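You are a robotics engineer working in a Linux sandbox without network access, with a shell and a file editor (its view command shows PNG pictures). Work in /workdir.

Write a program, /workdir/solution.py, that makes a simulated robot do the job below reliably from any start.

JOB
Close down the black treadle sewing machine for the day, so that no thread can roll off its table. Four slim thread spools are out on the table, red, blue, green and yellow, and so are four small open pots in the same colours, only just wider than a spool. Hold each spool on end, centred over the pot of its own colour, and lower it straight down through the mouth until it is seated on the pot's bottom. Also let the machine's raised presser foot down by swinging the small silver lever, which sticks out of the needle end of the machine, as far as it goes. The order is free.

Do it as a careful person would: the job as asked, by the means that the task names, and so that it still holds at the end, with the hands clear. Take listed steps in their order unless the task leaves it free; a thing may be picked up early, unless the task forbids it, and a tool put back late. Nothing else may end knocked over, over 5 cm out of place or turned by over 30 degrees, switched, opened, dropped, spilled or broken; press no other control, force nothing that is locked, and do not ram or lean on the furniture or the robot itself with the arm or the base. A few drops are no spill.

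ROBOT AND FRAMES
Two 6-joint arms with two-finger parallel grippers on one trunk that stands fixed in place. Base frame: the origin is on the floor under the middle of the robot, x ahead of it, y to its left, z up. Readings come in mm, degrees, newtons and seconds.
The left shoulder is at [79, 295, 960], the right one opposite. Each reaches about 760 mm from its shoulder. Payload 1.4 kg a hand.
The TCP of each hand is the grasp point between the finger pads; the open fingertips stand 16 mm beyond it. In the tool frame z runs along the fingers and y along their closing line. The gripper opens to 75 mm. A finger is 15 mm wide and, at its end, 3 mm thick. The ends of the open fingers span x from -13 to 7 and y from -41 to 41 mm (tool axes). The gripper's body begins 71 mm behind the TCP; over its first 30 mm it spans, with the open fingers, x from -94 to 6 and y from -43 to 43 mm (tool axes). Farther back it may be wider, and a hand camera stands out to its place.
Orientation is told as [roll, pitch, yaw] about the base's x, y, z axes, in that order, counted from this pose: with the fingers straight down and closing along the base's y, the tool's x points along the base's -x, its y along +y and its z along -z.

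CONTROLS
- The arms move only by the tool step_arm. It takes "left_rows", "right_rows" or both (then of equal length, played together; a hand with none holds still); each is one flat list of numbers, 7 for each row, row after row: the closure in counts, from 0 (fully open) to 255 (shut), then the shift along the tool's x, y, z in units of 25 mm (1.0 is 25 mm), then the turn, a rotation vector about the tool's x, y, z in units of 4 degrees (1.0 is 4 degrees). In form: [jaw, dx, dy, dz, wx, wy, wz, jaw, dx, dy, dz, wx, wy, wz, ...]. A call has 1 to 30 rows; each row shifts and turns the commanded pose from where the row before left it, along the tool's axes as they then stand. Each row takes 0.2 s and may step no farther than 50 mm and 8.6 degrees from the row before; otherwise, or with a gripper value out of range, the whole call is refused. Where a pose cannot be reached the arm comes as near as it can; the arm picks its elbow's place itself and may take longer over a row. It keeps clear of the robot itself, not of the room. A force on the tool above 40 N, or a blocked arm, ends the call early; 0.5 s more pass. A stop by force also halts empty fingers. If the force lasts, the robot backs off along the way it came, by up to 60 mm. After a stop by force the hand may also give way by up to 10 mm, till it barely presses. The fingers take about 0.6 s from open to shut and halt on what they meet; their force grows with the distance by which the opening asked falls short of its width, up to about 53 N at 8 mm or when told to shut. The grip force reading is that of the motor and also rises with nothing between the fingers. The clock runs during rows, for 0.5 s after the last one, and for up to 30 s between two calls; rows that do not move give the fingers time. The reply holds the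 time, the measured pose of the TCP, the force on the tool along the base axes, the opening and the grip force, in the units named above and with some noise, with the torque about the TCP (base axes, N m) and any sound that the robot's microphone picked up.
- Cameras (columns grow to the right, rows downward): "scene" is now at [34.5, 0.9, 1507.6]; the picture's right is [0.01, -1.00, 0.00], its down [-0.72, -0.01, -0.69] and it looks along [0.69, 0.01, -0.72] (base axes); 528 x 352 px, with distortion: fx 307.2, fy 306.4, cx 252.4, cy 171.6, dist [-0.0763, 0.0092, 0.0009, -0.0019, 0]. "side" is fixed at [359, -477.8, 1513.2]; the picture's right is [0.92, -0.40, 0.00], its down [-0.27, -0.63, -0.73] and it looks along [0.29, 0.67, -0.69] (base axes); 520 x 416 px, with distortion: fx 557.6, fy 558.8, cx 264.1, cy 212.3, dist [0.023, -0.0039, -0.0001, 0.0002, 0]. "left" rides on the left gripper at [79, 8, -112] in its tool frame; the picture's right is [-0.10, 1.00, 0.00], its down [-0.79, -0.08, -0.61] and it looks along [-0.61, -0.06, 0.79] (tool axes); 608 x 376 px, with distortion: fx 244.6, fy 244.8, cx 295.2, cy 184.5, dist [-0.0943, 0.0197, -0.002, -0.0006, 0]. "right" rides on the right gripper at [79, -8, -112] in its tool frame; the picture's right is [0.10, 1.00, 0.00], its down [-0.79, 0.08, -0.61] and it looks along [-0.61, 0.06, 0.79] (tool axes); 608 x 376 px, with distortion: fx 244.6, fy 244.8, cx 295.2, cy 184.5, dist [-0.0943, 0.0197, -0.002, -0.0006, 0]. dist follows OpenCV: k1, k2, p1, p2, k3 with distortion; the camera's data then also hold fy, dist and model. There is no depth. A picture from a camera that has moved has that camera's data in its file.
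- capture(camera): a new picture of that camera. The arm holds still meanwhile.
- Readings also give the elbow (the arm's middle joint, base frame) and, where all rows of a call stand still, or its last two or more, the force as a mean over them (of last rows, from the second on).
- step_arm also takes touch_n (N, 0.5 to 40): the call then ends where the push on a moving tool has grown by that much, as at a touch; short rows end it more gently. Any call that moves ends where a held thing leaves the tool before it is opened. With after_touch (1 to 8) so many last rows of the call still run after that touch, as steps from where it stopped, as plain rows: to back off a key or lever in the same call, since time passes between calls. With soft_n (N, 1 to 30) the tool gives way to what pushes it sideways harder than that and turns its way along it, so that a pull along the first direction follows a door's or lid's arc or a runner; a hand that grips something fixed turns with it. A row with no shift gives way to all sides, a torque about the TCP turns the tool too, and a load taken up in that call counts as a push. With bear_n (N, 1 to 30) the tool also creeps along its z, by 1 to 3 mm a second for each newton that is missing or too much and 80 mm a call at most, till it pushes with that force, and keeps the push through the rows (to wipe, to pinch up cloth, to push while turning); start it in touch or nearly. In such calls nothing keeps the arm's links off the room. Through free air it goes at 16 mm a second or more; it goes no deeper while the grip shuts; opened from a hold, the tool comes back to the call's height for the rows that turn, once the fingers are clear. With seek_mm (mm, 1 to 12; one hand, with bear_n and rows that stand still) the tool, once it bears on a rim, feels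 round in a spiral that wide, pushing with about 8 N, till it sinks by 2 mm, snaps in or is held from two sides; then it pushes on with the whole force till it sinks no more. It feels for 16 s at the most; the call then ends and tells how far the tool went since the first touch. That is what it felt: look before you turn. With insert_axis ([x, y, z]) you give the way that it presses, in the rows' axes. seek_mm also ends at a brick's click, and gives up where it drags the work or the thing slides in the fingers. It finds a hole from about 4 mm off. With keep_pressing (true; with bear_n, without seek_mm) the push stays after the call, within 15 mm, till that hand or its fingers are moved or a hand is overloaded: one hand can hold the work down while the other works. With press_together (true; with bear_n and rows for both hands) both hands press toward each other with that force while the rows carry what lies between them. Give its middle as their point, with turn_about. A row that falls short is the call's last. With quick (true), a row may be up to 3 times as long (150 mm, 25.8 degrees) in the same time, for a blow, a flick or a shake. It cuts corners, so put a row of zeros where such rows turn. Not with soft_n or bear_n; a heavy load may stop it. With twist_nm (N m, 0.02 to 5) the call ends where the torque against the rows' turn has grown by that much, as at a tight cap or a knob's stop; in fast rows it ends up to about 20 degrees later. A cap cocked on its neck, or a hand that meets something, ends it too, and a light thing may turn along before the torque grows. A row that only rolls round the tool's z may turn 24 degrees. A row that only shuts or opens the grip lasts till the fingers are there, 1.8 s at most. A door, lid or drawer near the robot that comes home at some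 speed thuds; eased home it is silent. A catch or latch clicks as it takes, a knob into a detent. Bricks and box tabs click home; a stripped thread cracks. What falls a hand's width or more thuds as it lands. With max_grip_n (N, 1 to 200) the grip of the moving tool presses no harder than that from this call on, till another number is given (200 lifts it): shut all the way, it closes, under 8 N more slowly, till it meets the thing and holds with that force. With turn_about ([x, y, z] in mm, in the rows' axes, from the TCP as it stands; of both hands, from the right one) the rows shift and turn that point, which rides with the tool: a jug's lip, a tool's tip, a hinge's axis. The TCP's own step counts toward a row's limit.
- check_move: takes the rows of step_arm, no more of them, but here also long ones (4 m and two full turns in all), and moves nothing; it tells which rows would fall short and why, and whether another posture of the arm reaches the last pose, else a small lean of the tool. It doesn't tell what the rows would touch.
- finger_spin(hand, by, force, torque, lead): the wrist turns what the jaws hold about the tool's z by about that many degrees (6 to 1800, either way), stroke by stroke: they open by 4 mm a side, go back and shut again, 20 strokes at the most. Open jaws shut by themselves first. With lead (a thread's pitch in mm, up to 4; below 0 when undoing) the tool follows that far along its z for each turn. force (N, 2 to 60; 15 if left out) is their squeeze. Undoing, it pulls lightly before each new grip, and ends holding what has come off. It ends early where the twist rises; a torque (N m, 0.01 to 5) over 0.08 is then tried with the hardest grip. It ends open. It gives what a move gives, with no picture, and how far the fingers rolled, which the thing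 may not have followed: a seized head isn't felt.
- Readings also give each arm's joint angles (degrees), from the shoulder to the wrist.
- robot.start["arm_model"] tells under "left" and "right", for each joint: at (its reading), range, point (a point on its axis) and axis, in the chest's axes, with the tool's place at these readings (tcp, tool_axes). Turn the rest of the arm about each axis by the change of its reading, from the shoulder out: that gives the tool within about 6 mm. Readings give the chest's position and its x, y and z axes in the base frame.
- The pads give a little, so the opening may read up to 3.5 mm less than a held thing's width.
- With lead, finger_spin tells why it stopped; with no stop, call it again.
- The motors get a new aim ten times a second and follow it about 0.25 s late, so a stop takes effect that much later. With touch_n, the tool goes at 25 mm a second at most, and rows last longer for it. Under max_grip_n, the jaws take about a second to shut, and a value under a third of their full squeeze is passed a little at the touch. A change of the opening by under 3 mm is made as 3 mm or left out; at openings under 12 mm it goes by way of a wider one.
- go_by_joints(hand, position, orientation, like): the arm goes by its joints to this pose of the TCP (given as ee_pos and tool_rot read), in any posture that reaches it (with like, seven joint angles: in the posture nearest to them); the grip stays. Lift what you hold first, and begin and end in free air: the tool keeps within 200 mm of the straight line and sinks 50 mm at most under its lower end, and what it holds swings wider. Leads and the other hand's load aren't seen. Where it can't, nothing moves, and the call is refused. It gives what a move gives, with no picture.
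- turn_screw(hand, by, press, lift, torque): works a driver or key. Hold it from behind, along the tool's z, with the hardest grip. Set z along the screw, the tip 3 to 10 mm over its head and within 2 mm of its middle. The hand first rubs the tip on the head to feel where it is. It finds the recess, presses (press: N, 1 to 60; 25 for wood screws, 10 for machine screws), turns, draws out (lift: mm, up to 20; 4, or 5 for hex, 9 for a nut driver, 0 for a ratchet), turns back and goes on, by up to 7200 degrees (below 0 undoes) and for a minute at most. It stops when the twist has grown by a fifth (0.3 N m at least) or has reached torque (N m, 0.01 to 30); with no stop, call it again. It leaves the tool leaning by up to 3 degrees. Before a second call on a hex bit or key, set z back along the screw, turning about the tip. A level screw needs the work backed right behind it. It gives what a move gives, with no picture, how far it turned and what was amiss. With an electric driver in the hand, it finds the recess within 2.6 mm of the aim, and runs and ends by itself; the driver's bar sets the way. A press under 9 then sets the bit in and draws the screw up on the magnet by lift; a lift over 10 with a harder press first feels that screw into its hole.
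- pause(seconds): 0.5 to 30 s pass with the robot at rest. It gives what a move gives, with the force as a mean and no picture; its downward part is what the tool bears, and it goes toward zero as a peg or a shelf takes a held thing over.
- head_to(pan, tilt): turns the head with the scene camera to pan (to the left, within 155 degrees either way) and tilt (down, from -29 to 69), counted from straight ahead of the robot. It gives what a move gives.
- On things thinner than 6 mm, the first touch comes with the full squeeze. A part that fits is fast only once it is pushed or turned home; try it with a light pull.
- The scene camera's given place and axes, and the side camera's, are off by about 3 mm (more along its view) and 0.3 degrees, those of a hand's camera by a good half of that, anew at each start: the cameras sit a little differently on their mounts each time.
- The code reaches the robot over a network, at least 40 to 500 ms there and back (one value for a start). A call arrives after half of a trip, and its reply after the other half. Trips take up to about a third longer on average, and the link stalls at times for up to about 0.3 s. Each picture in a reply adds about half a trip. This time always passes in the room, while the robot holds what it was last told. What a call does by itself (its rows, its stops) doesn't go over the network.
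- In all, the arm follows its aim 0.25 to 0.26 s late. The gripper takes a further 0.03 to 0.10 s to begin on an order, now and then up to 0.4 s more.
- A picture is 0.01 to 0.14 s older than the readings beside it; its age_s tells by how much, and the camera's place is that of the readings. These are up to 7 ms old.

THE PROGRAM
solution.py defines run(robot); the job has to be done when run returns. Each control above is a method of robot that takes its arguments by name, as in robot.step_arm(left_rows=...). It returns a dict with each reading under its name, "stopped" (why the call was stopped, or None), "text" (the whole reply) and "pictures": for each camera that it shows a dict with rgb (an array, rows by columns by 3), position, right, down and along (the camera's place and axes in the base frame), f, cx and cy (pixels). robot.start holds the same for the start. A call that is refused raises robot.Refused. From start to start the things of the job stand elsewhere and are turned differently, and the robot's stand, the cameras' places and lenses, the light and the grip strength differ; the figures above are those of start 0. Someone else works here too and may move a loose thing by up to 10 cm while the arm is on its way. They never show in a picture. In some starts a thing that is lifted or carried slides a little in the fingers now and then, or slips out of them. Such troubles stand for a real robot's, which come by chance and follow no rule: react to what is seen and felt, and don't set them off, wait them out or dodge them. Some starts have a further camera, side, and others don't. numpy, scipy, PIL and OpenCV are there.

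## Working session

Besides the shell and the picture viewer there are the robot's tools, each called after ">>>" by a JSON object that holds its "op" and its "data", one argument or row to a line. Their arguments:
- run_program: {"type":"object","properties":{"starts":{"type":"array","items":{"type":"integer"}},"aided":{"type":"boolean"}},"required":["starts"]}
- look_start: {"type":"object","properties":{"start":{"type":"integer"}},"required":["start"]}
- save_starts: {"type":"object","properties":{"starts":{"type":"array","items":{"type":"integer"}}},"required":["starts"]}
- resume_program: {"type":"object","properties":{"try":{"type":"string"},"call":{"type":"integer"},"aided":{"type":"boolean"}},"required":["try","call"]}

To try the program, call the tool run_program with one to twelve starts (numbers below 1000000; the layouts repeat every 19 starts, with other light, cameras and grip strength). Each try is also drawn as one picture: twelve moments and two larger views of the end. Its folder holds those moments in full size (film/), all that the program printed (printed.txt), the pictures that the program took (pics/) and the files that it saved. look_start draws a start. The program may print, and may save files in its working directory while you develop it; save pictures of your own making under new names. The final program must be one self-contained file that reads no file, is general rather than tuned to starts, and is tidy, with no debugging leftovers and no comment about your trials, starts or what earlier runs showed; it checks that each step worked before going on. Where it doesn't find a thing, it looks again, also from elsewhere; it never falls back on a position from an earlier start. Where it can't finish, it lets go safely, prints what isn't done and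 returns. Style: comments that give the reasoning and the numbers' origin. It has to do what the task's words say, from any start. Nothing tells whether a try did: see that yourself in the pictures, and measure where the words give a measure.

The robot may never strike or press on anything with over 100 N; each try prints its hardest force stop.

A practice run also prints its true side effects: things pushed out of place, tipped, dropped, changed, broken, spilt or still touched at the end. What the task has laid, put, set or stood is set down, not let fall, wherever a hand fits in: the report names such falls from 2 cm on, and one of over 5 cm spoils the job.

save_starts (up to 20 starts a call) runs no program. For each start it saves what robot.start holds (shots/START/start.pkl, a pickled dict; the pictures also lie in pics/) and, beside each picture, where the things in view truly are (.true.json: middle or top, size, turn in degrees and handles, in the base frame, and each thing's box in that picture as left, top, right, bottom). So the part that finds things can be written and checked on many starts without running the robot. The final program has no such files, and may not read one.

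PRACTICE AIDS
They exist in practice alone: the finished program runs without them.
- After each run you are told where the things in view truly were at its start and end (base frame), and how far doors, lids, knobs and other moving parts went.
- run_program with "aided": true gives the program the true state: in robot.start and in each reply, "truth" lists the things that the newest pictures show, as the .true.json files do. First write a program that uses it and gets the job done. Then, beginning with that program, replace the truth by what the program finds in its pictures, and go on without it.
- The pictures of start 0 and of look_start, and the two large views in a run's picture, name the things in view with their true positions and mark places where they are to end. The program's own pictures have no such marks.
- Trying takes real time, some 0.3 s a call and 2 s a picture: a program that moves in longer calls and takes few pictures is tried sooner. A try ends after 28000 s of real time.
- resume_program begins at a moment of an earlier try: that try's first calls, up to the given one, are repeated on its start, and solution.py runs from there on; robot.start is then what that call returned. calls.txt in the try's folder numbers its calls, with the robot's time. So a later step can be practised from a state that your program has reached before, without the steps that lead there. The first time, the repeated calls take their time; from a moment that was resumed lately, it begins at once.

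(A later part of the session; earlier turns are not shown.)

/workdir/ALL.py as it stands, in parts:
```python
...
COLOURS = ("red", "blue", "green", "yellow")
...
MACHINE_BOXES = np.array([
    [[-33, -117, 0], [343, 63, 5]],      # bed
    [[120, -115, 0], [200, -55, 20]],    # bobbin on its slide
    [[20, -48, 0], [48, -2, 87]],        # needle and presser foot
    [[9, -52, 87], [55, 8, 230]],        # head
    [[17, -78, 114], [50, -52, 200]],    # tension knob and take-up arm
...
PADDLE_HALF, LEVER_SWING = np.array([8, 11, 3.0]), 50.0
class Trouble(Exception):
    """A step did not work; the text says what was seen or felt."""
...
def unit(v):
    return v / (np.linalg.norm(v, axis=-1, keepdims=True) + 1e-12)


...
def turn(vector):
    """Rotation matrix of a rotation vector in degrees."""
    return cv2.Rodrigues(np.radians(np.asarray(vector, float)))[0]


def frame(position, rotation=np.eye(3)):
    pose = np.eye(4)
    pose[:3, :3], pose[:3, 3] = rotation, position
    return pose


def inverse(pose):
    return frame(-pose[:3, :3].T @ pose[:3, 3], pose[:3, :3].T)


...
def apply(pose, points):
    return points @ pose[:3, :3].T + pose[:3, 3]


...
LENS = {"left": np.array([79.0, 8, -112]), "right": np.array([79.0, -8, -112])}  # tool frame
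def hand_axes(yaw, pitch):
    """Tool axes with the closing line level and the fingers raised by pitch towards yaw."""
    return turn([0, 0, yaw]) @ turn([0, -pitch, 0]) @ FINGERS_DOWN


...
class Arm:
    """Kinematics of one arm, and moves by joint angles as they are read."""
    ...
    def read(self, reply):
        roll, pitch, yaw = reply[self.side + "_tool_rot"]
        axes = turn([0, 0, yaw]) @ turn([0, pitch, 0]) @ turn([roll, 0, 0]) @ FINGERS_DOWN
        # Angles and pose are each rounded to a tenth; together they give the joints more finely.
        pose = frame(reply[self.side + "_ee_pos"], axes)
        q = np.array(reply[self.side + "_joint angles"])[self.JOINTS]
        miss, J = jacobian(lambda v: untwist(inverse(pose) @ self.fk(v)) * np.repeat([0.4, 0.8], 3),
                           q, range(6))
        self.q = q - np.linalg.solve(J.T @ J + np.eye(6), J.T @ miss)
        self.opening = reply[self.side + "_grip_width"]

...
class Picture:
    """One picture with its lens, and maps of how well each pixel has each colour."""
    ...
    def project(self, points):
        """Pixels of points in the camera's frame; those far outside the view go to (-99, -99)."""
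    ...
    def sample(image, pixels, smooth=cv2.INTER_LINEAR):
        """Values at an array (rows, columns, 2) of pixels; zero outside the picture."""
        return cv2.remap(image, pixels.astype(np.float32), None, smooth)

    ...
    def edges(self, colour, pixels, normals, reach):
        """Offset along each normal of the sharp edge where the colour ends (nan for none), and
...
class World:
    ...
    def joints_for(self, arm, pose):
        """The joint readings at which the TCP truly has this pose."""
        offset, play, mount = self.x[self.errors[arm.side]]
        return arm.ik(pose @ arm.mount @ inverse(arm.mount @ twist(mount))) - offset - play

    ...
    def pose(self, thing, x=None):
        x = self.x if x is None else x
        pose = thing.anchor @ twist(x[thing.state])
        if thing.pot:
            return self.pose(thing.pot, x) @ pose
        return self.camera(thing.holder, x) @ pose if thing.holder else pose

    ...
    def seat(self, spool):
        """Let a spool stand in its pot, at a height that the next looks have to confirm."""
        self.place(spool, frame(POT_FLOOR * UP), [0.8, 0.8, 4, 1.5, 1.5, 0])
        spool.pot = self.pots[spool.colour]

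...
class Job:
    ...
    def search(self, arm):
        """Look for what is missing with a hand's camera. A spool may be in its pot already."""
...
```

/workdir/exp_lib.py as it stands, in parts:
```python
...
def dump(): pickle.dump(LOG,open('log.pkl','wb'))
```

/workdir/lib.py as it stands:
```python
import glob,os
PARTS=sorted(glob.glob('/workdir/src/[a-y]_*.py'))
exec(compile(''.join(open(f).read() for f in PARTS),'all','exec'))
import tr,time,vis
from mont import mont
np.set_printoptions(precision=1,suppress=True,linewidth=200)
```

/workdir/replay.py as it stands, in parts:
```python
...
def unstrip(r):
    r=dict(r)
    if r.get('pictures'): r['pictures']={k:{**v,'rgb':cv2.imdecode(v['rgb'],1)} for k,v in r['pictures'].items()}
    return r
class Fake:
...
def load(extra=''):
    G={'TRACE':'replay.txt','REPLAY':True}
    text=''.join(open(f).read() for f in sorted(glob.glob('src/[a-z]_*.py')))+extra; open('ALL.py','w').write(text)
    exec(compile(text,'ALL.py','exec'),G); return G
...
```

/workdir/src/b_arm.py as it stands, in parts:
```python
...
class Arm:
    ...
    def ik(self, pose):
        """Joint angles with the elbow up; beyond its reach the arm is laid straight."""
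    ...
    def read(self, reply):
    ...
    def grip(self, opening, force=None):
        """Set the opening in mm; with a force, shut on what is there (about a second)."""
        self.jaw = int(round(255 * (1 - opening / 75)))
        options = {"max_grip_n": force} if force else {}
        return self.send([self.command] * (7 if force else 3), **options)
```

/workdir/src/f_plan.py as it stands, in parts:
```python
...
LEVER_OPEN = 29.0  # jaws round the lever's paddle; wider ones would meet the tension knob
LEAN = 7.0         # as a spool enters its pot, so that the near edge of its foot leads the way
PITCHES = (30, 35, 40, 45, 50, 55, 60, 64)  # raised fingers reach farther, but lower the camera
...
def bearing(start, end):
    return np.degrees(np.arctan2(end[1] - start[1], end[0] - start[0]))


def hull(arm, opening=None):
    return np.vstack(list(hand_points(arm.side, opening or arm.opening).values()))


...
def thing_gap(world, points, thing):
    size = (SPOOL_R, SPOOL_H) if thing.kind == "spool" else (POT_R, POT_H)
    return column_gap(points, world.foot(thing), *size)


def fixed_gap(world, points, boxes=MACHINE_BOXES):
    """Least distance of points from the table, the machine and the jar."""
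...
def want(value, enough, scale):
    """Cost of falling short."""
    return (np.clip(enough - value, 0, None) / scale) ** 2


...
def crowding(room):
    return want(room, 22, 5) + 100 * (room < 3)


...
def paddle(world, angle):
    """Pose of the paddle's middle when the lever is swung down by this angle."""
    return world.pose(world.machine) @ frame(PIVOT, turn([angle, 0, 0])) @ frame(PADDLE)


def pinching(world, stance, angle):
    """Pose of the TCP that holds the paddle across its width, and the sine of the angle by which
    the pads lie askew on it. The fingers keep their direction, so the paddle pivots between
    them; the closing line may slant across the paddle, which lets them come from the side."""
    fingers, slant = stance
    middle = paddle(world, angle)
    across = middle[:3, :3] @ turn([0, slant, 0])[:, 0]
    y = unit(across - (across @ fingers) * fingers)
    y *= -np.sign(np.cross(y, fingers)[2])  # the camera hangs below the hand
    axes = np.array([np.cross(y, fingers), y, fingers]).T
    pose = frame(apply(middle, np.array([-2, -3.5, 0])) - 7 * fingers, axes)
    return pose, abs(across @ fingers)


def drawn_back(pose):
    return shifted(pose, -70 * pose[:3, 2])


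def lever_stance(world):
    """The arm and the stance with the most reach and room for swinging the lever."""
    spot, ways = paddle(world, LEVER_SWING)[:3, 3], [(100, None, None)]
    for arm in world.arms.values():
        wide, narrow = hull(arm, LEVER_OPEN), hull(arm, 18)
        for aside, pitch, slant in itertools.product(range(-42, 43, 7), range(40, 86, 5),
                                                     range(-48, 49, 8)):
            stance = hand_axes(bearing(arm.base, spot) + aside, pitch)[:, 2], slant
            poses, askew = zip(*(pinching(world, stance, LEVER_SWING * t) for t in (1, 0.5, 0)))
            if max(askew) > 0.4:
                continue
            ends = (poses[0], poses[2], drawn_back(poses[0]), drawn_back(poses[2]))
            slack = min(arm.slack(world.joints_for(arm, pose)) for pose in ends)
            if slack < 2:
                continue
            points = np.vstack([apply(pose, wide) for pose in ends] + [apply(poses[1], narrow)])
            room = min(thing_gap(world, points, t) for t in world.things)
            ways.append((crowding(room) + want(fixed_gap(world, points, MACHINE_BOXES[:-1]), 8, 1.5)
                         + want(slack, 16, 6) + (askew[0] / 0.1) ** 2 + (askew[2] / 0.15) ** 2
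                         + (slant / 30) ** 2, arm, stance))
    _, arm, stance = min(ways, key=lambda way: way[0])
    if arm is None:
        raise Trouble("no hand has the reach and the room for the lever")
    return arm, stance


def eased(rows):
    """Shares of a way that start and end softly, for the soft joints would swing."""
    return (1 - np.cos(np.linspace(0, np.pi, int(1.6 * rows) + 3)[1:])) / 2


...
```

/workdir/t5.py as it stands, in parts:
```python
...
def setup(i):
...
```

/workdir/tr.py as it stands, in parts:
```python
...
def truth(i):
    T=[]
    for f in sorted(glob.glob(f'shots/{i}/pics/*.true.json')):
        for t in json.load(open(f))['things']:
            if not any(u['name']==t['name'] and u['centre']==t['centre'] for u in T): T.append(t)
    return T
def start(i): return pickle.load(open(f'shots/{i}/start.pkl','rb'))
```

```bash
cd /workdir; python3 - <<'E'
import re
p='src/f_plan.py'; s=open(p).read()
a=s.index('def pinching'); b=s.index('def drawn_back')
s=s[:a]+'''def pinching(world, stance, angle):
    """Pose of the TCP that holds the paddle by its long edges. The closing line may slant across
    the paddle, which lets the hand come from the side. The fingers keep their direction as far
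    as that allows, so the paddle pivots between them."""
    fingers, slant = stance
    middle = paddle(world, angle)
    y = middle[:3, :3] @ turn([0, slant, 0])[:, 0]
    z = unit(fingers - (fingers @ y) * y)
    y *= -np.sign(np.cross(y, z)[2])  # the camera hangs below the hand
    return frame(apply(middle, np.array([-1, -3, 0])) - DEEP * z, np.array([np.cross(y, z), y, z]).T)


'''+s[b:]
a=s.index('def lever_stance'); b=s.index('def eased')
s=s[:a]+'''def lever_stance(world):
    """The arm and the stance with the most reach and room for swinging the lever."""
    spot, ways = paddle(world, LEVER_SWING)[:3, 3], [(100, None, None)]
    for arm in world.arms.values():
        wide, narrow = hull(arm, LEVER_OPEN), hull(arm, 18)
        for aside, pitch, slant in itertools.product(range(-42, 43, 7), range(40, 86, 5),
                                                     range(-48, 49, 8)):
            stance = hand_axes(bearing(arm.base, spot) + aside, pitch)[:, 2], slant
            poses = [pinching(world, stance, LEVER_SWING * t) for t in (1, 0.5, 0)]
            if poses[0][:3, 2] @ stance[0] < 0.99:  # another of the stances comes to the same
                continue
            ends = (poses[0], poses[2], drawn_back(poses[0]), drawn_back(poses[2]))
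            slack = min(arm.slack(world.joints_for(arm, pose)) for pose in ends)
            if slack < 2:
                continue
            points = np.vstack([apply(pose, wide) for pose in ends] + [apply(poses[1], narrow)])
            room = min(thing_gap(world, points, t) for t in world.things)
            ways.append((crowding(room) + want(fixed_gap(world, points, MACHINE_BOXES[:-1]), 8, 1.5)
                         + want(slack, 16, 6) + (slant / 25) ** 2, arm, stance))
    _, arm, stance = min(ways, key=lambda way: way[0])
    if arm is None:
        raise Trouble("no hand has the reach and the room for the lever")
    return arm, stance


'''+s[b:]
s=s.replace('LEAN = 7.0 ','DEEP = 2\nLEAN = 7.0 ')
open(p,'w').write(s)
p='src/b_arm.py'; s=open(p).read()
s=s.replace("self.jaw = int(round(255 * (1 - opening / 75)))","self.jaw = int(round(255 * (1 - min(opening, 75) / 75)))")
open(p,'w').write(s)
E
cat > t9b.py <<'E'
from t5 import *
import lib
for D in map(float,sys.argv[1:]):
  lib.DEEP=D; print('deep',D)
  for i in (0,1,4,7,10,12):
    w=setup(i); T=tr.truth(i); M=w.pose(w.machine)
    for c in COLOURS: w.seat(w.spools[c])
    t0=time.time()
    try: arm,st=lever_stance(w)
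    except Trouble as e: print(i,e); continue
    body=hull(arm,LEVER_OPEN); P=[pinching(w,st,a) for a in (50,25,0)]
    print(i,arm.side,'yaw-u',np.array([bearing([0,0],M[:3,:3].T@p[:3,2]) for p in P]),'pitch',np.degrees([np.arccos(-p[2,2]) for p in P]),'roll',np.degrees([np.arcsin(p[2,1]) for p in P]),'slant',st[1],'fixed',np.array([fixed_gap(w,apply(p,body),boxes=MACHINE_BOXES[:-1]) for p in P]),'things',min(thing_gap(w,apply(q,body),t) for t in w.things for q in (P[0],drawn_back(P[0]))).round(),'slack',np.array([arm.slack(arm.ik(p)) for p in P]),'%.1fs'%(time.time()-t0))
E
OMP_NUM_THREADS=1 python3 t9b.py 7 2
```

```text
deep 7.0
0 left yaw-u [53.7 58.4 66.3] pitch [62.8 62.2 57.2] roll [-19.9 -28.7 -32. ] slant -32 fixed [2.4 5.7 2.4] things 21.0 slack [31.  31.3 26.2] 1.2s
1 left yaw-u [32.4 34.3 37.9] pitch [61.5 60.8 54.6] roll [-28.5 -42.3 -48. ] slant -48 fixed [2.7 7.2 2.5] things 56.0 slack [28.5 30.  26.8] 1.2s
4 left yaw-u [31.9 33.1 36.1] pitch [60.7 60.  54. ] roll [-28.5 -42.3 -48. ] slant -48 fixed [2.9 7.2 2.3] things 23.0 slack [18.5 20.4 16.4] 1.1s
7 left yaw-u [53.7 58.4 66.3] pitch [62.8 62.2 57.2] roll [-19.9 -28.7 -32. ] slant -32 fixed [2.4 5.7 2.4] things 17.0 slack [31.  31.3 26.2] 1.2s
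10 left yaw-u [40.5 46.7 53.4] pitch [73.8 71.1 61.7] roll [-28.5 -42.3 -48. ] slant -48 fixed [1.3 7.9 3.9] things 12.0 slack [2.4 9.5 2.2] 1.3s
12 right yaw-u [82.4 84.5 87.6] pitch [74.4 73.8 73.1] roll [-5.1 -7.2 -8. ] slant -8 fixed [1.5 4.3 2.4] things 12.0 slack [15.7 18.9 19.1] 1.3s
deep 2.0
0 left yaw-u [39.  43.3 48. ] pitch [71.3 68.  58.9] roll [-28.5 -42.3 -48. ] slant -48 fixed [1.1 3.6 1. ] things 27.0 slack [34.7 35.5 31.6] 1.1s
1 left yaw-u [39.2 43.7 48.6] pitch [71.6 68.4 59.2] roll [-28.5 -42.3 -48. ] slant -48 fixed [1.  3.5 1. ] things 27.0 slack [31.9 32.4 28.1] 1.2s
4 left yaw-u [56.5 61.  68. ] pitch [69.1 65.9 59. ] roll [-19.9 -28.7 -32. ] slant -32 fixed [0.2 1.5 0.9] things 28.0 slack [17.6 15.9  3.9] 1.0s
7 left yaw-u [56.6 61.4 68.6] pitch [69.5 66.4 59.7] roll [-19.9 -28.7 -32. ] slant -32 fixed [0.3 1.5 1. ] things 16.0 slack [32.5 32.  26.4] 1.2s
10 no hand has the reach and the room for the lever
12 left yaw-u [57.5 63.2 71.4] pitch [71.5 69.2 63. ] roll [-19.9 -28.7 -32. ] slant -32 fixed [0.8 1.8 1.7] things 13.0 slack [ 8.7 12.   5.1] 1.2s
```

```bash
cd /workdir; grep -n "LOOK\|==\|TROUBLE" runs/016_start45/trace.txt | sed -n '/lower_foot/,$p' | head -12 | cut -c1-120; ls runs/016_start45/film
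```

```text
209:== lower_foot
217:194 LOOK left M50/51 dcam [-0.1  0.2  0.   0.1 -0.5  0.1] 0.1s
219:196 LOOK left M50/53 dcam [ 1.2  0.   0.2 -0.1 -0.1  0.3] 0.1s
221:198 LOOK left M55/55 dcam [ 0.7 -0.3 -0.2  0.  -0.1  0.1] 0.1s
225:TROUBLE in lower_foot the fingers shut to 0 mm on the lever
226:== clear_hands
232:== survey
234:208 LOOK scene M78/80 0.1s
235:209 LOOK scene M78/80 0.1s
237:== lower_foot
242:214 LOOK left M47/47 dcam [-0.4  0.5  0.5 -0.1 -0.4 -0. ] 0.1s
244:216 LOOK left M56/57 dcam [ 1.   0.   0.2 -0.   0.   0.2] 0.1s
00_0s.png
01_33s.png
02_61s.png
03_96s.png
04_127s.png
05_185s.png
06_231s.png
07_329s.png
08_415s.png
09_483s.png
10_534s.png
11_539s.png
```

```bash
cd /workdir; OMP_NUM_THREADS=1 python3 t21.py 016_start45 194,196 2>&1 | tail -5
```

```text
194 left (51, 51) [727.6 200.1 760. ] [{'name': 'treadle machine foot lever', 'centre': [687.0, 194.0, 847.0], 'handles': [[674.0, 185.0, 836.0]], 'moves': 'turns', 'axis': [0.71, -0.71, 0.0], 'pivot': [716.0, 218.0, 874.0], 'now': 50.0, 'shut_open': [0.0, 50.0]}] paddle [684.7 168.  836.2]
196 left (50, 53) [727.8 199.9 760. ] [{'name': 'treadle machine foot lever', 'centre': [687.0, 194.0, 847.0], 'handles': [[674.0, 185.0, 836.0]], 'moves': 'turns', 'axis': [0.71, -0.71, 0.0], 'pivot': [716.0, 218.0, 874.0], 'now': 50.0, 'shut_open': [0.0, 50.0]}] paddle [684.9 167.9 836.2]
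```

View /workdir/v/z.png

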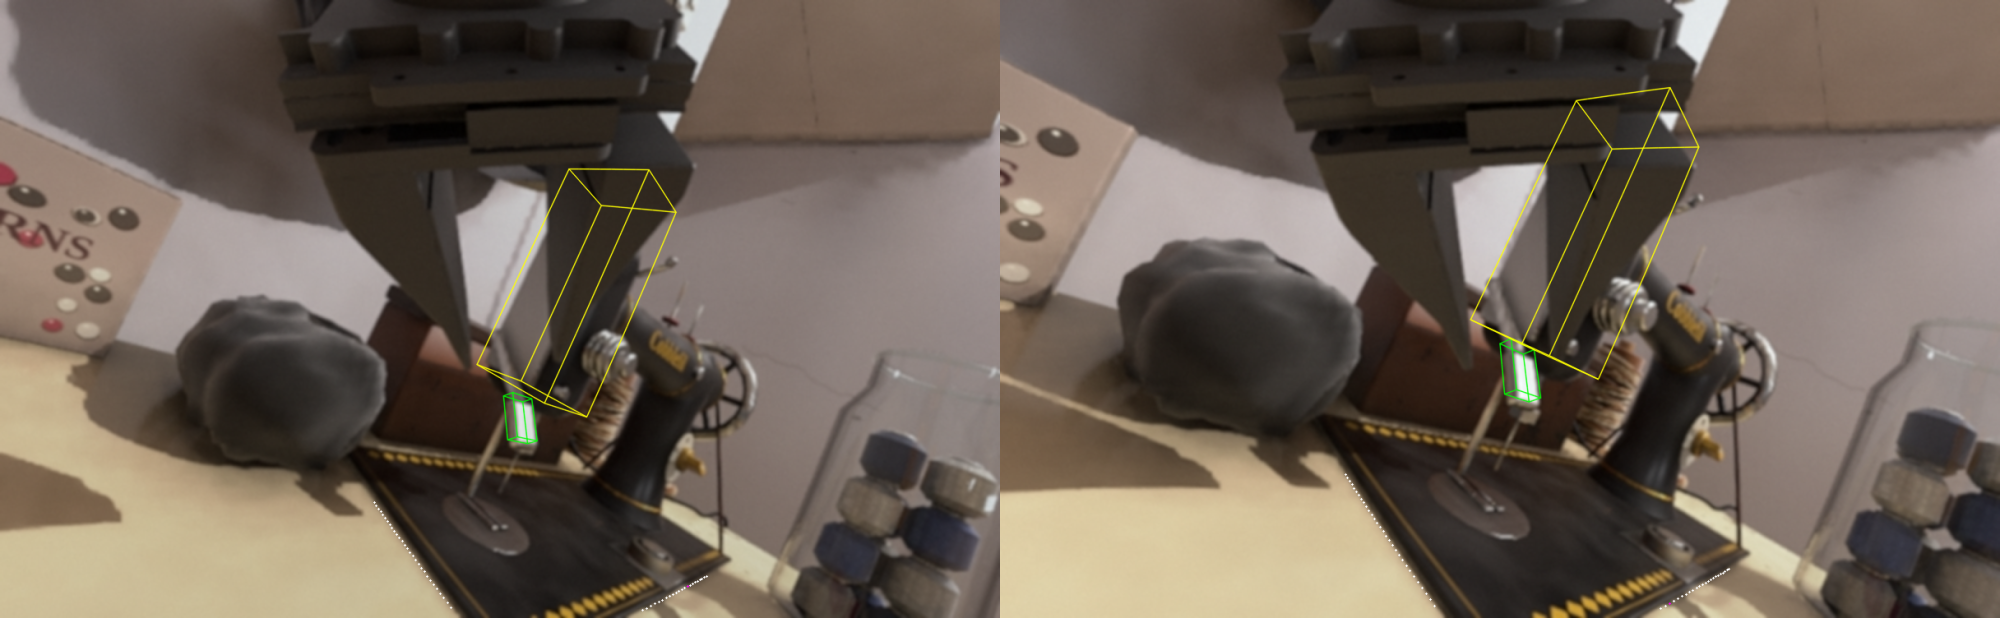

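```bash
cd /workdir; cat > t26.py <<'E'
import replay,sys,re,glob,numpy as np
np.set_printoptions(precision=1,suppress=True,linewidth=200)
for d in sorted(glob.glob('runs/%s*'%sys.argv[1])):
    run=d.split('/')[1]; f=replay.Fake(run)
    T=f.start['truth']; lv=[t for t in T if 'lever' in t['name']]
    if not lv:
        for n,k,r in f.log:
            if isinstance(r,dict) and r.get('truth'):
                lv=[t for t in r['truth'] if 'lever' in t['name']]
                if lv: break
    piv=np.array(lv[0]['pivot'])
    M=[np.array(re.search(r' M \[([^\]]*)\]',l).group(1).split(),float) for l in open(d+'/trace.txt') if l.startswith('   est') and ' M [' in l]
    print(run,piv,*[(m-piv)[:2] for m in M], f.start['chest position'])
E
OMP_NUM_THREADS=1 python3 t26.py 016
```

```text
016_start40 [716. 218. 874.] [-1.6 -2.4] [-1.3 -3.3] [-2.  -4.7] [-1.9 -5.1] [ 0.3 -6.6] [ 0.3 -6.8] [-0.1, -0.1, 959.9]
016_start41 [716. 147. 874.] [8.  1.8] [-2.4  0.7] [-3.9  0.5] [-3.6  0.1] [-3.4 -0.4] [-3.7 -0.2] [-0.0, 0.0, 960.2]
016_start42 [751. 112. 874.] [6.6 1.6] [-0.1 -2.1] [ 0.1 -5.1] [ 0.1 -7.7] [-1.8 -8.6] [-1.3 -8.5] [-0.9 -8.9] [-0.2, 0.1, 960.0]
016_start43 [716. 218. 874.] [0.2 6.1] [-1.7  2.7] [-1.5  1.9] [-2.4  1. ] [-0.9  2.3] [-1.3  2.6] [0.2, -0.1, 960.2]
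016_start44 [716. 218. 874.] [-0.8 -5.9] [-2.6 -5.6] [-3.4 -7.4] [-4.1 -7.2] [-2.2 -4.8] [-3.  -4.3] [0.0, -0.2, 960.0]
016_start45 [716. 218. 874.] [4.7 1.5] [ 6.  -5.4] [ 8.4 -8.3] [ 11.2 -16.4] [ 11.5 -17.7] [ 11.8 -17.9] [ 12.  -18.2] [ 12.2 -18.4] [ 12.2 -18.4] [-0.0, -0.2, 960.1]
016_start46 [716. 218. 874.] [ 0.4 -4.9] [-5.1 -7.2] [-4.  -9.1] [ -5.3 -10.9] [ -3.4 -11.9] [ -4.3 -11.2] [-0.0, -0.1, 960.1]
016_start47 [716. 218. 874.] [0.2, 0.0, 960.0]
016_start48 [760. -52. 874.] [ 0.1 -4.3] [-4.  -2.4] [-7.1 -3.8] [-7.1 -4.1] [-7.3 -4.2] [-7.3 -4.2] [0.0, 0.2, 960.0]
016_start49 [716. 147. 874.] [-1.3 -5.2] [-9.4 -2.8] [-8.8  0.6] [-6.9  1.5] [-7.2  1.1] [-7.2  1.6] [-0.2, -0.0, 960.0]
016_start50 [760. -52. 874.] [-2.4 -2. ] [-4.2  1.2] [-5.  2.] [-4.1  2.4] [-2.9  3.2] [-2.7  2.9] [-0.2, 0.1, 960.1]
016_start51 [716. 147. 874.] [ 4.2 -7.6] [ 0.2 -6. ] [ 0.3 -6.7] [ 4.5 -3.5] [ 5.2 -1.6] [ 3.9 -0.4] [0.1, -0.1, 960.0]
```

```bash
cd /workdir; cat > t27.py <<'E'
import replay,sys,numpy as np,cv2
from PIL import Image
tiles=[]
for s,side in ((44,'left'),(45,'left'),(44,'right'),(45,'right')):
    f=replay.Fake('016_start%d'%s); im=np.asarray(f.start['pictures'][side]['rgb'],np.uint8)
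    im=(255*(im/255.)**0.7).astype(np.uint8)
    tiles.append(cv2.resize(im[120:,100:500],None,fx=2.4,fy=2.4,interpolation=cv2.INTER_CUBIC))
Image.fromarray(np.vstack([np.hstack(tiles[:2]),np.hstack(tiles[2:])])).save('v/z.png')
E
python3 t27.py
```

```text
(no output)
```

View /workdir/v/z.png

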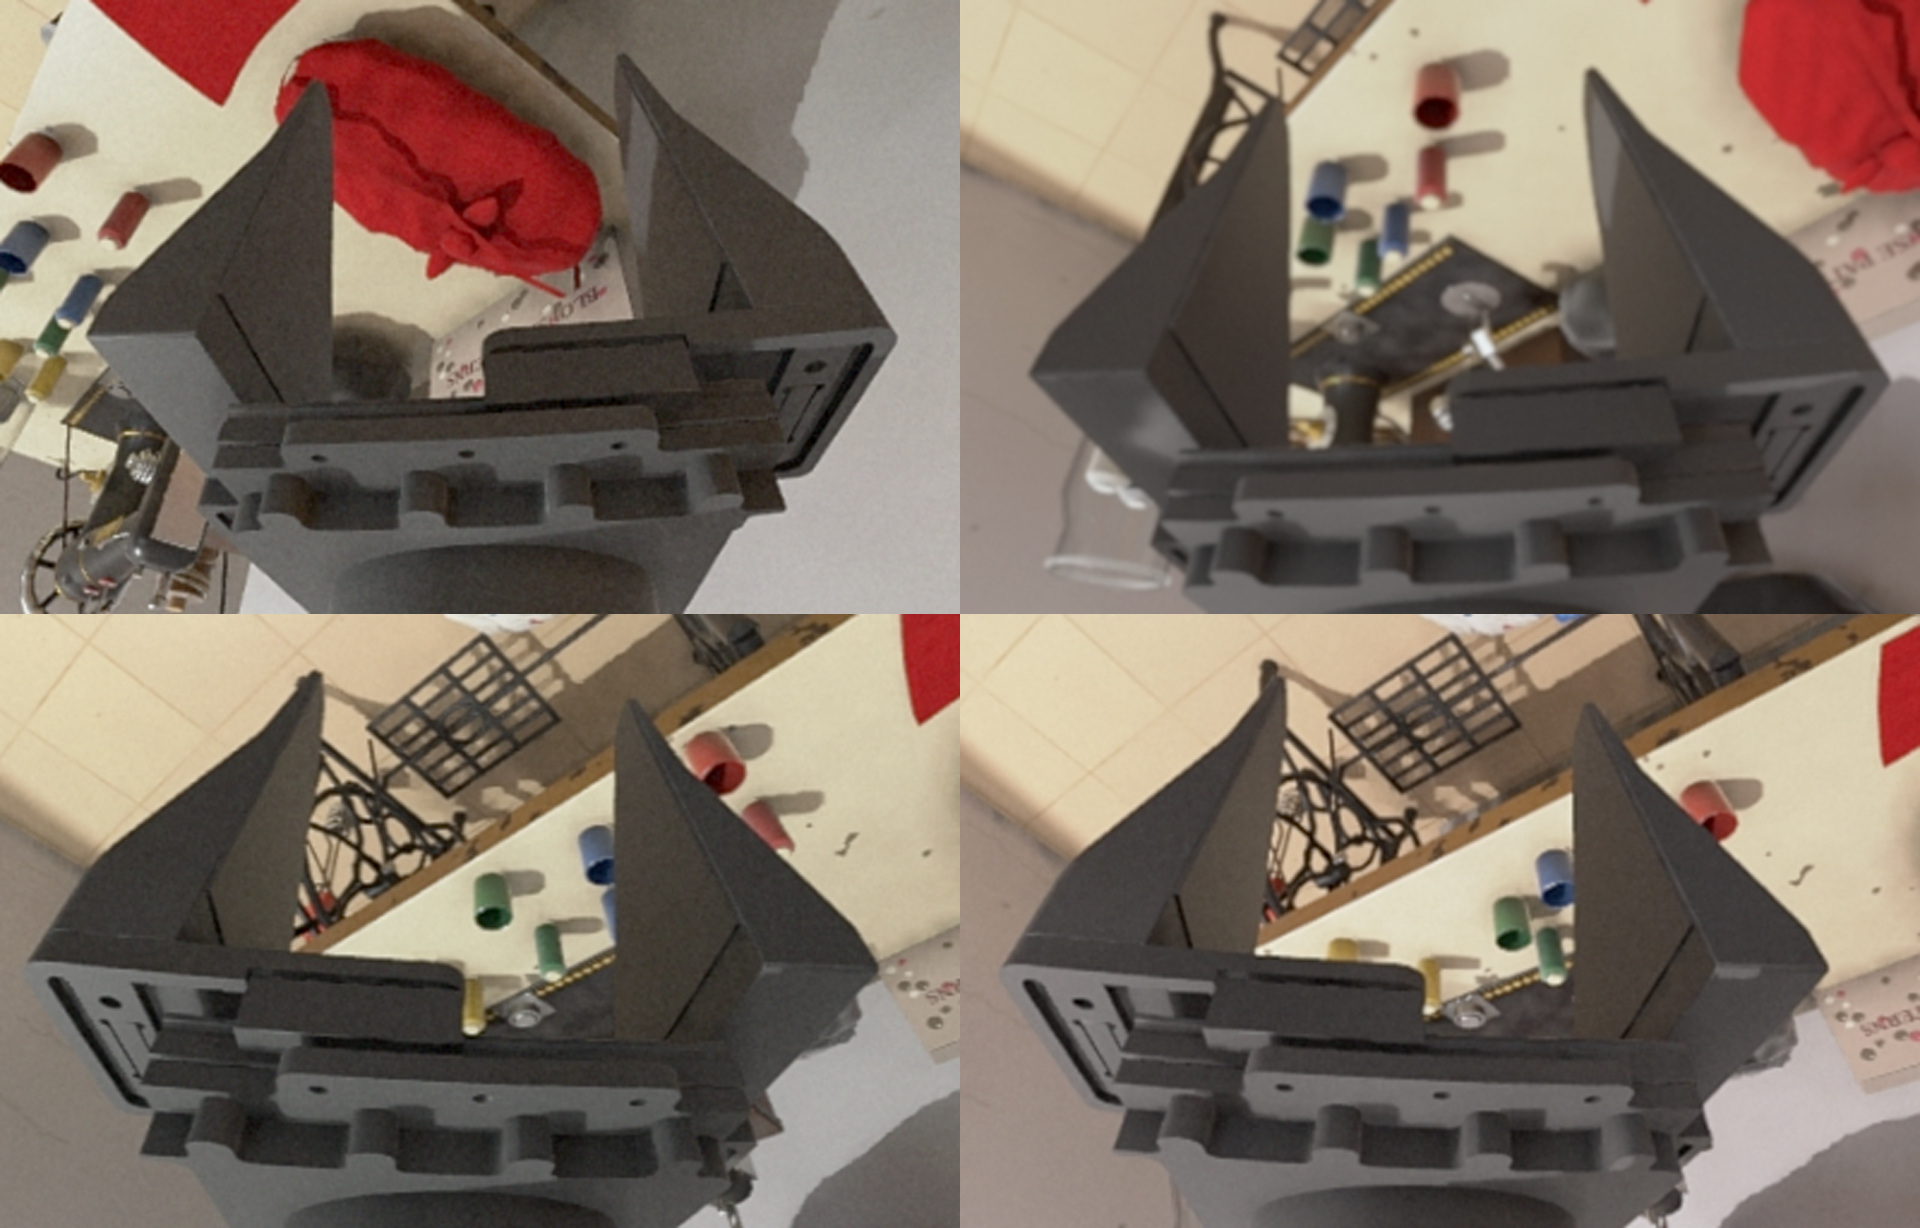

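```bash
cd /workdir; cat > t28.py <<'E'
import replay,sys,glob,pickle,numpy as np,cv2,itertools,os
from scipy.optimize import minimize,least_squares
G=replay.load(); globals().update({k:G[k] for k in('apply','inverse','unit','Picture','Arm','LENS','frame','ramp')})
np.set_printoptions(precision=1,suppress=True,linewidth=200)
class Rb: pass
def starts():
    out={}
    for d in sorted(glob.glob('shots/*/start.pkl')): out[int(d.split('/')[1])]=pickle.load(open(d,'rb'))
    for d in sorted(glob.glob('runs/*/log.pkl')):
        n=int(d.split('start')[1].split('/')[0].split('_')[0]) if 'start' in d else None
        if n is not None and n not in out: out[n]=replay.unstrip(pickle.load(open(d,'rb'))[0][2])
    return out
if __name__=='__main__':
    S=starts(); pickle.dump(S,open('starts.pkl','wb')); print(sorted(S))
    rb=Rb(); rb.start=S[44]; a=Arm(rb,'left'); p=Picture(S[44]['pictures']['left'])
    def back(u,v,axis,val):
        u,v=u/2.4+100-.3,v/2.4+120-.3
        f=lambda w: p.project(apply(inverse(a.mount),np.insert(w,axis,val)[None]))[0]-[u,v]
        return np.insert(least_squares(f,[0,-10.]).x,axis,val)
    for uv in ((320,80),(280,130),(213,207),(122,285),(90,335),(622,52),(660,105),(835,235),(897,335)): print(uv,back(*uv,0,7))
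    for uv in ((331,105),(331,200),(331,315)): print(uv,back(*uv,1,-37.5))
    for uv in ((614,75),(622,200),(635,315)): print(uv,back(*uv,1,37.5))
E
OMP_NUM_THREADS=1 python3 t28.py
```

```text
[0, 1, 2, 3, 4, 5, 6, 7, 8, 9, 10, 11, 12, 13, 14, 15, 16, 17, 18, 19, 21, 23, 25, 29, 31, 34, 36, 40, 41, 42, 43, 44, 45, 46, 47, 48, 49, 50, 51]
(320, 80) [  7.  -37.5  17.9]
(280, 130) [  7.  -42.4  -3.5]
(213, 207) [  7.  -49.6 -28.7]
(122, 285) [  7.  -60.  -47.8]
(90, 335) [  7.  -60.7 -58.3]
(622, 52) [ 7.  39.3 18.8]
(660, 105) [ 7.  42.4 -6. ]
(835, 235) [  7.   60.8 -47.4]
(897, 335) [  7.   60.4 -66.8]
(331, 105) [ -2.6 -37.5  21. ]
(331, 200) [-18.5 -37.5   0.3]
(331, 315) [-35.6 -37.5 -23.1]
(614, 75) [ 0.8 37.5 18.3]
(622, 200) [-26.   37.5   0.4]
(635, 315) [-44.4  37.5 -22.2]
```

```bash
cd /workdir; cat > t29.py <<'E'
from t28 import *
S=pickle.load(open('starts.pkl','rb'))
items=[]
for n,s in sorted(S.items()):
    rb=Rb(); rb.start=s
    for side in('left','right'):
        a=Arm(rb,side); items.append((n,side,a,Picture(s['pictures'][side])))
def outline(knots,opening):
    P=[];Q=[]
    for sg in (1,-1):
        K=(knots+[0,opening/2,0])*[1,sg,1]
        for a,b in zip(K,K[1:]):
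            t=np.linspace(.1,.9,10)[:,None]; P.append(a+t*(b-a)); Q.append(np.tile(sg*unit(b-a),(10,1)))
    return np.vstack(P),np.vstack(Q)
def scores(p,a,knots,offs,d=1.5):
    P,Q=outline(knots,a.opening); R=a.mount[:3,:3]
    px=p.project((P[None]-(LENS[a.side]+offs)[:,None])@R)
    nr=unit(p.project((P+Q-LENS[a.side])@R)-p.project((P-LENS[a.side])@R))[:,::-1]*[1,-1]
    light=p.logs.mean(axis=2)
    return np.tanh((p.sample(light,px+d*nr)-p.sample(light,px-d*nr))/.5).mean(axis=1)
def fit(p,a,knots):
    best=np.zeros(3)
    for step,d in((1.5,3),(.5,1.5),(.15,1)):
        offs=best+step*np.array(list(itertools.product(range(-6,7),repeat=3))); sc=scores(p,a,knots,offs,d); best=offs[sc.argmax()]
    return best,sc.max()
knots=np.array([[-38,0,-20],[-22,0,0],[-1,0,18],[7,1,17],[7,5,-6],[7,23,-47],[7,23,-62.]])
if __name__=='__main__':
  print(scores(items[0][3],items[0][2],knots,np.zeros((1,3)),4))
  for it in range(3):
    F=[fit(p,a,knots) for _,_,a,p in items]; O=np.array([f[0] for f in F]); m=O.mean(0); print('mean',m,'sd',O.std(0),'score %.3f min %.3f'%(np.mean([f[1] for f in F]),min(f[1] for f in F)))
    O=O-m*[1,0,1]; knots=knots-m*[1,0,1]
    free=[(0,0),(1,0),(2,0),(2,2),(3,1),(3,2),(4,1),(4,2),(5,1),(5,2),(6,1)]
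    def mk(v):
        k=knots.copy()
        for (i,j),x in zip(free,v): k[i,j]+=x
        return k
    r=minimize(lambda v:-np.mean([scores(p,a,mk(v),o[None],1.5)[0] for (_,_,a,p),o in list(zip(items,O))[::2 if it<2 else 1]]),np.zeros(len(free)),method='BFGS',options={'eps':.15,'maxiter':25,'gtol':1e-4})
    knots=mk(r.x); print(-r.fun,knots.round(1).tolist())
  for (n,side,a,p),f in zip(items,F):
    if n>=40: print(n,side,f[0],'%.2f'%f[1])
  pickle.dump(knots,open('knots.pkl','wb'))
E
time OMP_NUM_THREADS=1 python3 t29.py
```

```text
Still running in the background as job /tmp/bash_jobs.1000/64d8c3867223 (pid 6012).
```

```bash
cat /tmp/bash_jobs.1000/64d8c3867223/stdout /tmp/bash_jobs.1000/64d8c3867223/stderr; kill -- -$(cat /tmp/bash_jobs.1000/64d8c3867223/pid); cd /workdir; sed -i 's/light=p.logs.mean(axis=2)/light=p.light/; s/^def outline/for it in items: it[3].light=it[3].logs.mean(axis=2)\ndef outline/' t29.py; time OMP_NUM_THREADS=1 timeout 500 python3 -u t29.py
```

```text
[0.6]
mean [-0.3  0.2  2.7] sd [1.7 1.3 2.8] score 0.514 min 0.230
0.63994676 [[-34.5, 0.0, -22.7], [-19.6, 0.0, -2.7], [-0.6, 0.0, 16.2], [7.3, 1.4, 15.9], [7.3, 5.7, -9.5], [7.3, 22.6, -50.1], [7.3, 22.9, -64.7]]
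mean [0.1 0.2 0. ] sd [1.7 1.3 2.8] score 0.567 min 0.276
0.6423884 [[-34.5, 0.0, -22.7], [-19.7, 0.0, -2.7], [-0.7, 0.0, 16.2], [7.2, 1.2, 15.8], [7.2, 5.7, -9.5], [7.2, 22.7, -50.1], [7.2, 23.0, -64.7]]
mean [-0.   0.2  0. ] sd [1.7 1.3 2.8] score 0.566 min 0.276
0.63414514 [[-34.5, 0.0, -22.7], [-19.6, 0.0, -2.7], [-0.7, 0.0, 16.2], [7.2, 1.2, 15.8], [7.2, 5.7, -9.5], [7.2, 22.6, -50.1], [7.2, 23.0, -64.7]]
40 left [-2.   2.9  0.1] 0.79
40 right [-2.1  1.3  2.1] 0.56
41 left [-1.1  0.8  0.7] 0.50
41 right [-3.4  1.1  0.8] 0.56
42 left [-2.4 -0.5  2.7] 0.71
42 right [0.5 1.  0.7] 0.63
43 left [-0.3 -1.1  0.8] 0.47
43 right [-0.1  1.5  1.2] 0.62
44 left [-0.5  0.1 -2.1] 0.52
44 right [-2.1 -0.8  1.8] 0.61
45 left [-0.1 -0.7  4.2] 0.71
45 right [ 0.2 -1.4  0.4] 0.59
46 left [-0.7 -1.4  3. ] 0.69
46 right [-1.3  1.3  0.8] 0.56
47 left [-2.7  0.7  0.4] 0.54
47 right [-1.  1. -2.] 0.58
48 left [-0.3 -1.5 -0.6] 0.28
48 right [-1.2 -0.3  1.8] 0.40
49 left [-0.8 -2.   2. ] 0.69
49 right [-1.7  1.5  0.6] 0.66
50 left [  5.2  -2.5 -10.2] 0.28
50 right [ 1.4  0.7 -3.5] 0.38
51 left [-1.   0.   0.2] 0.78
51 right [ 1.1  0.1 -1. ] 0.71
real	1m10.613s
user	1m7.075s
sys	0m4.398s
```

```bash
cd /workdir; cat > t30.py <<'E'
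from t28 import *
from PIL import Image
S=pickle.load(open('starts.pkl','rb'))
FINGER=np.array([[-34.5,0,-22.7],[-19.6,0,-2.7],[-0.7,0,16.2],[7.2,1.2,15.8],[7.2,5.7,-9.5],[7.2,22.6,-50.1],[7.2,23,-64.7]])
def outline(opening):
    P=[];Q=[]
    for sg in (1,-1):
        K=(FINGER+[0,opening/2,0])*[1,sg,1]
        for a,b in zip(K,K[1:]):
            t=np.linspace(.1,.9,10)[:,None]; P.append(a+t*(b-a)); Q.append(np.tile(sg*unit(b-a),(10,1)))
    return np.vstack(P),np.vstack(Q)
def fit(p,a,opening):
    P,Q=outline(opening); R=a.mount[:3,:3]; best=np.zeros(3)
    nr=unit(p.project((P+Q-LENS[a.side])@R)-p.project((P-LENS[a.side])@R))[:,::-1]*[1,-1]
    for step,d in((1.5,2.5),(.5,1.3),(.15,1)):
        offs=best+step*np.array(list(itertools.product(*[range(-6,7) if step>1 else range(-4,5)]*3)))
        px=p.project((P[None]-(LENS[a.side]+offs)[:,None])@R)
        sc=np.tanh(np.linalg.norm(p.sample(p.logs,px+d*nr)-p.sample(p.logs,px-d*nr),axis=2)/.6).mean(axis=1)-0.002*(((offs@R)/[1.6,1.6,2.8])**2).sum(axis=1)
        best=offs[sc.argmax()]
    return best,sc.max(),px[sc.argmax()]
tiles=[];O=[];D=[]
for n,s in sorted(S.items()):
    rb=Rb(); rb.start=s
    for side in('left','right'):
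        a=Arm(rb,side); p=Picture(s['pictures'][side]); o,sc,px=fit(p,a,a.opening); O.append(o@a.mount[:3,:3]); more=[]
        if n>=40 and n!=47:
            L=replay.Fake('016_start%d'%n).log
            C=[r for nm,k,r in L if nm=='capture' and k['camera']==side and r.get(side+'_grip_width',L[0][2][side+'_grip_width'])>40]
            for r in C[:12:4]:
                o2,s2,_=fit(Picture(replay.unstrip(r)['pictures'][side]),a,r[side+'_grip_width']); more+=[round(r[side+'_grip_width']),o2-o,'%.2f'%s2]
        if n>=40 or sc<.5: print(n,side,o,'%.2f'%sc,*more)
        im=cv2.resize(np.asarray(s['pictures'][side]['rgb'],np.uint8)[120:330,110:510],None,fx=1.5,fy=1.5)
        for q in px: cv2.circle(im,tuple(((q-[110,120]+.5)*1.5-.5).round().astype(int).tolist()),1,(0,255,0),-1)
        cv2.putText(im,'%d %s %.2f'%(n,side,sc),(5,20),0,.7,(255,0,0),2); tiles.append((sc,len(tiles),im))
O=np.array(O); print('camera frame mean',O.mean(0),'sd',O.std(0),'max',abs(O).max(0))
T=[t[2] for t in sorted(tiles)[:9]]; Image.fromarray(np.vstack([np.hstack(T[i:i+3]) for i in (0,3,6)])).save('v/z.png')
E
time OMP_NUM_THREADS=1 timeout 500 python3 -u t30.py
```

```text
Traceback (most recent call last):
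  File "/workdir/t30.py", line 30, in <module>
    o2,s2,_=fit(Picture(replay.unstrip(r)['pictures'][side]),a,r[side+'_grip_width']); more+=[round(r[side+'_grip_width']),o2-o,'%.2f'%s2]
                                                               ~^^^^^^^^^^^^^^^^^^^^
KeyError: 'left_grip_width'

real	0m2.787s
user	0m2.460s
sys	0m0.434s
```

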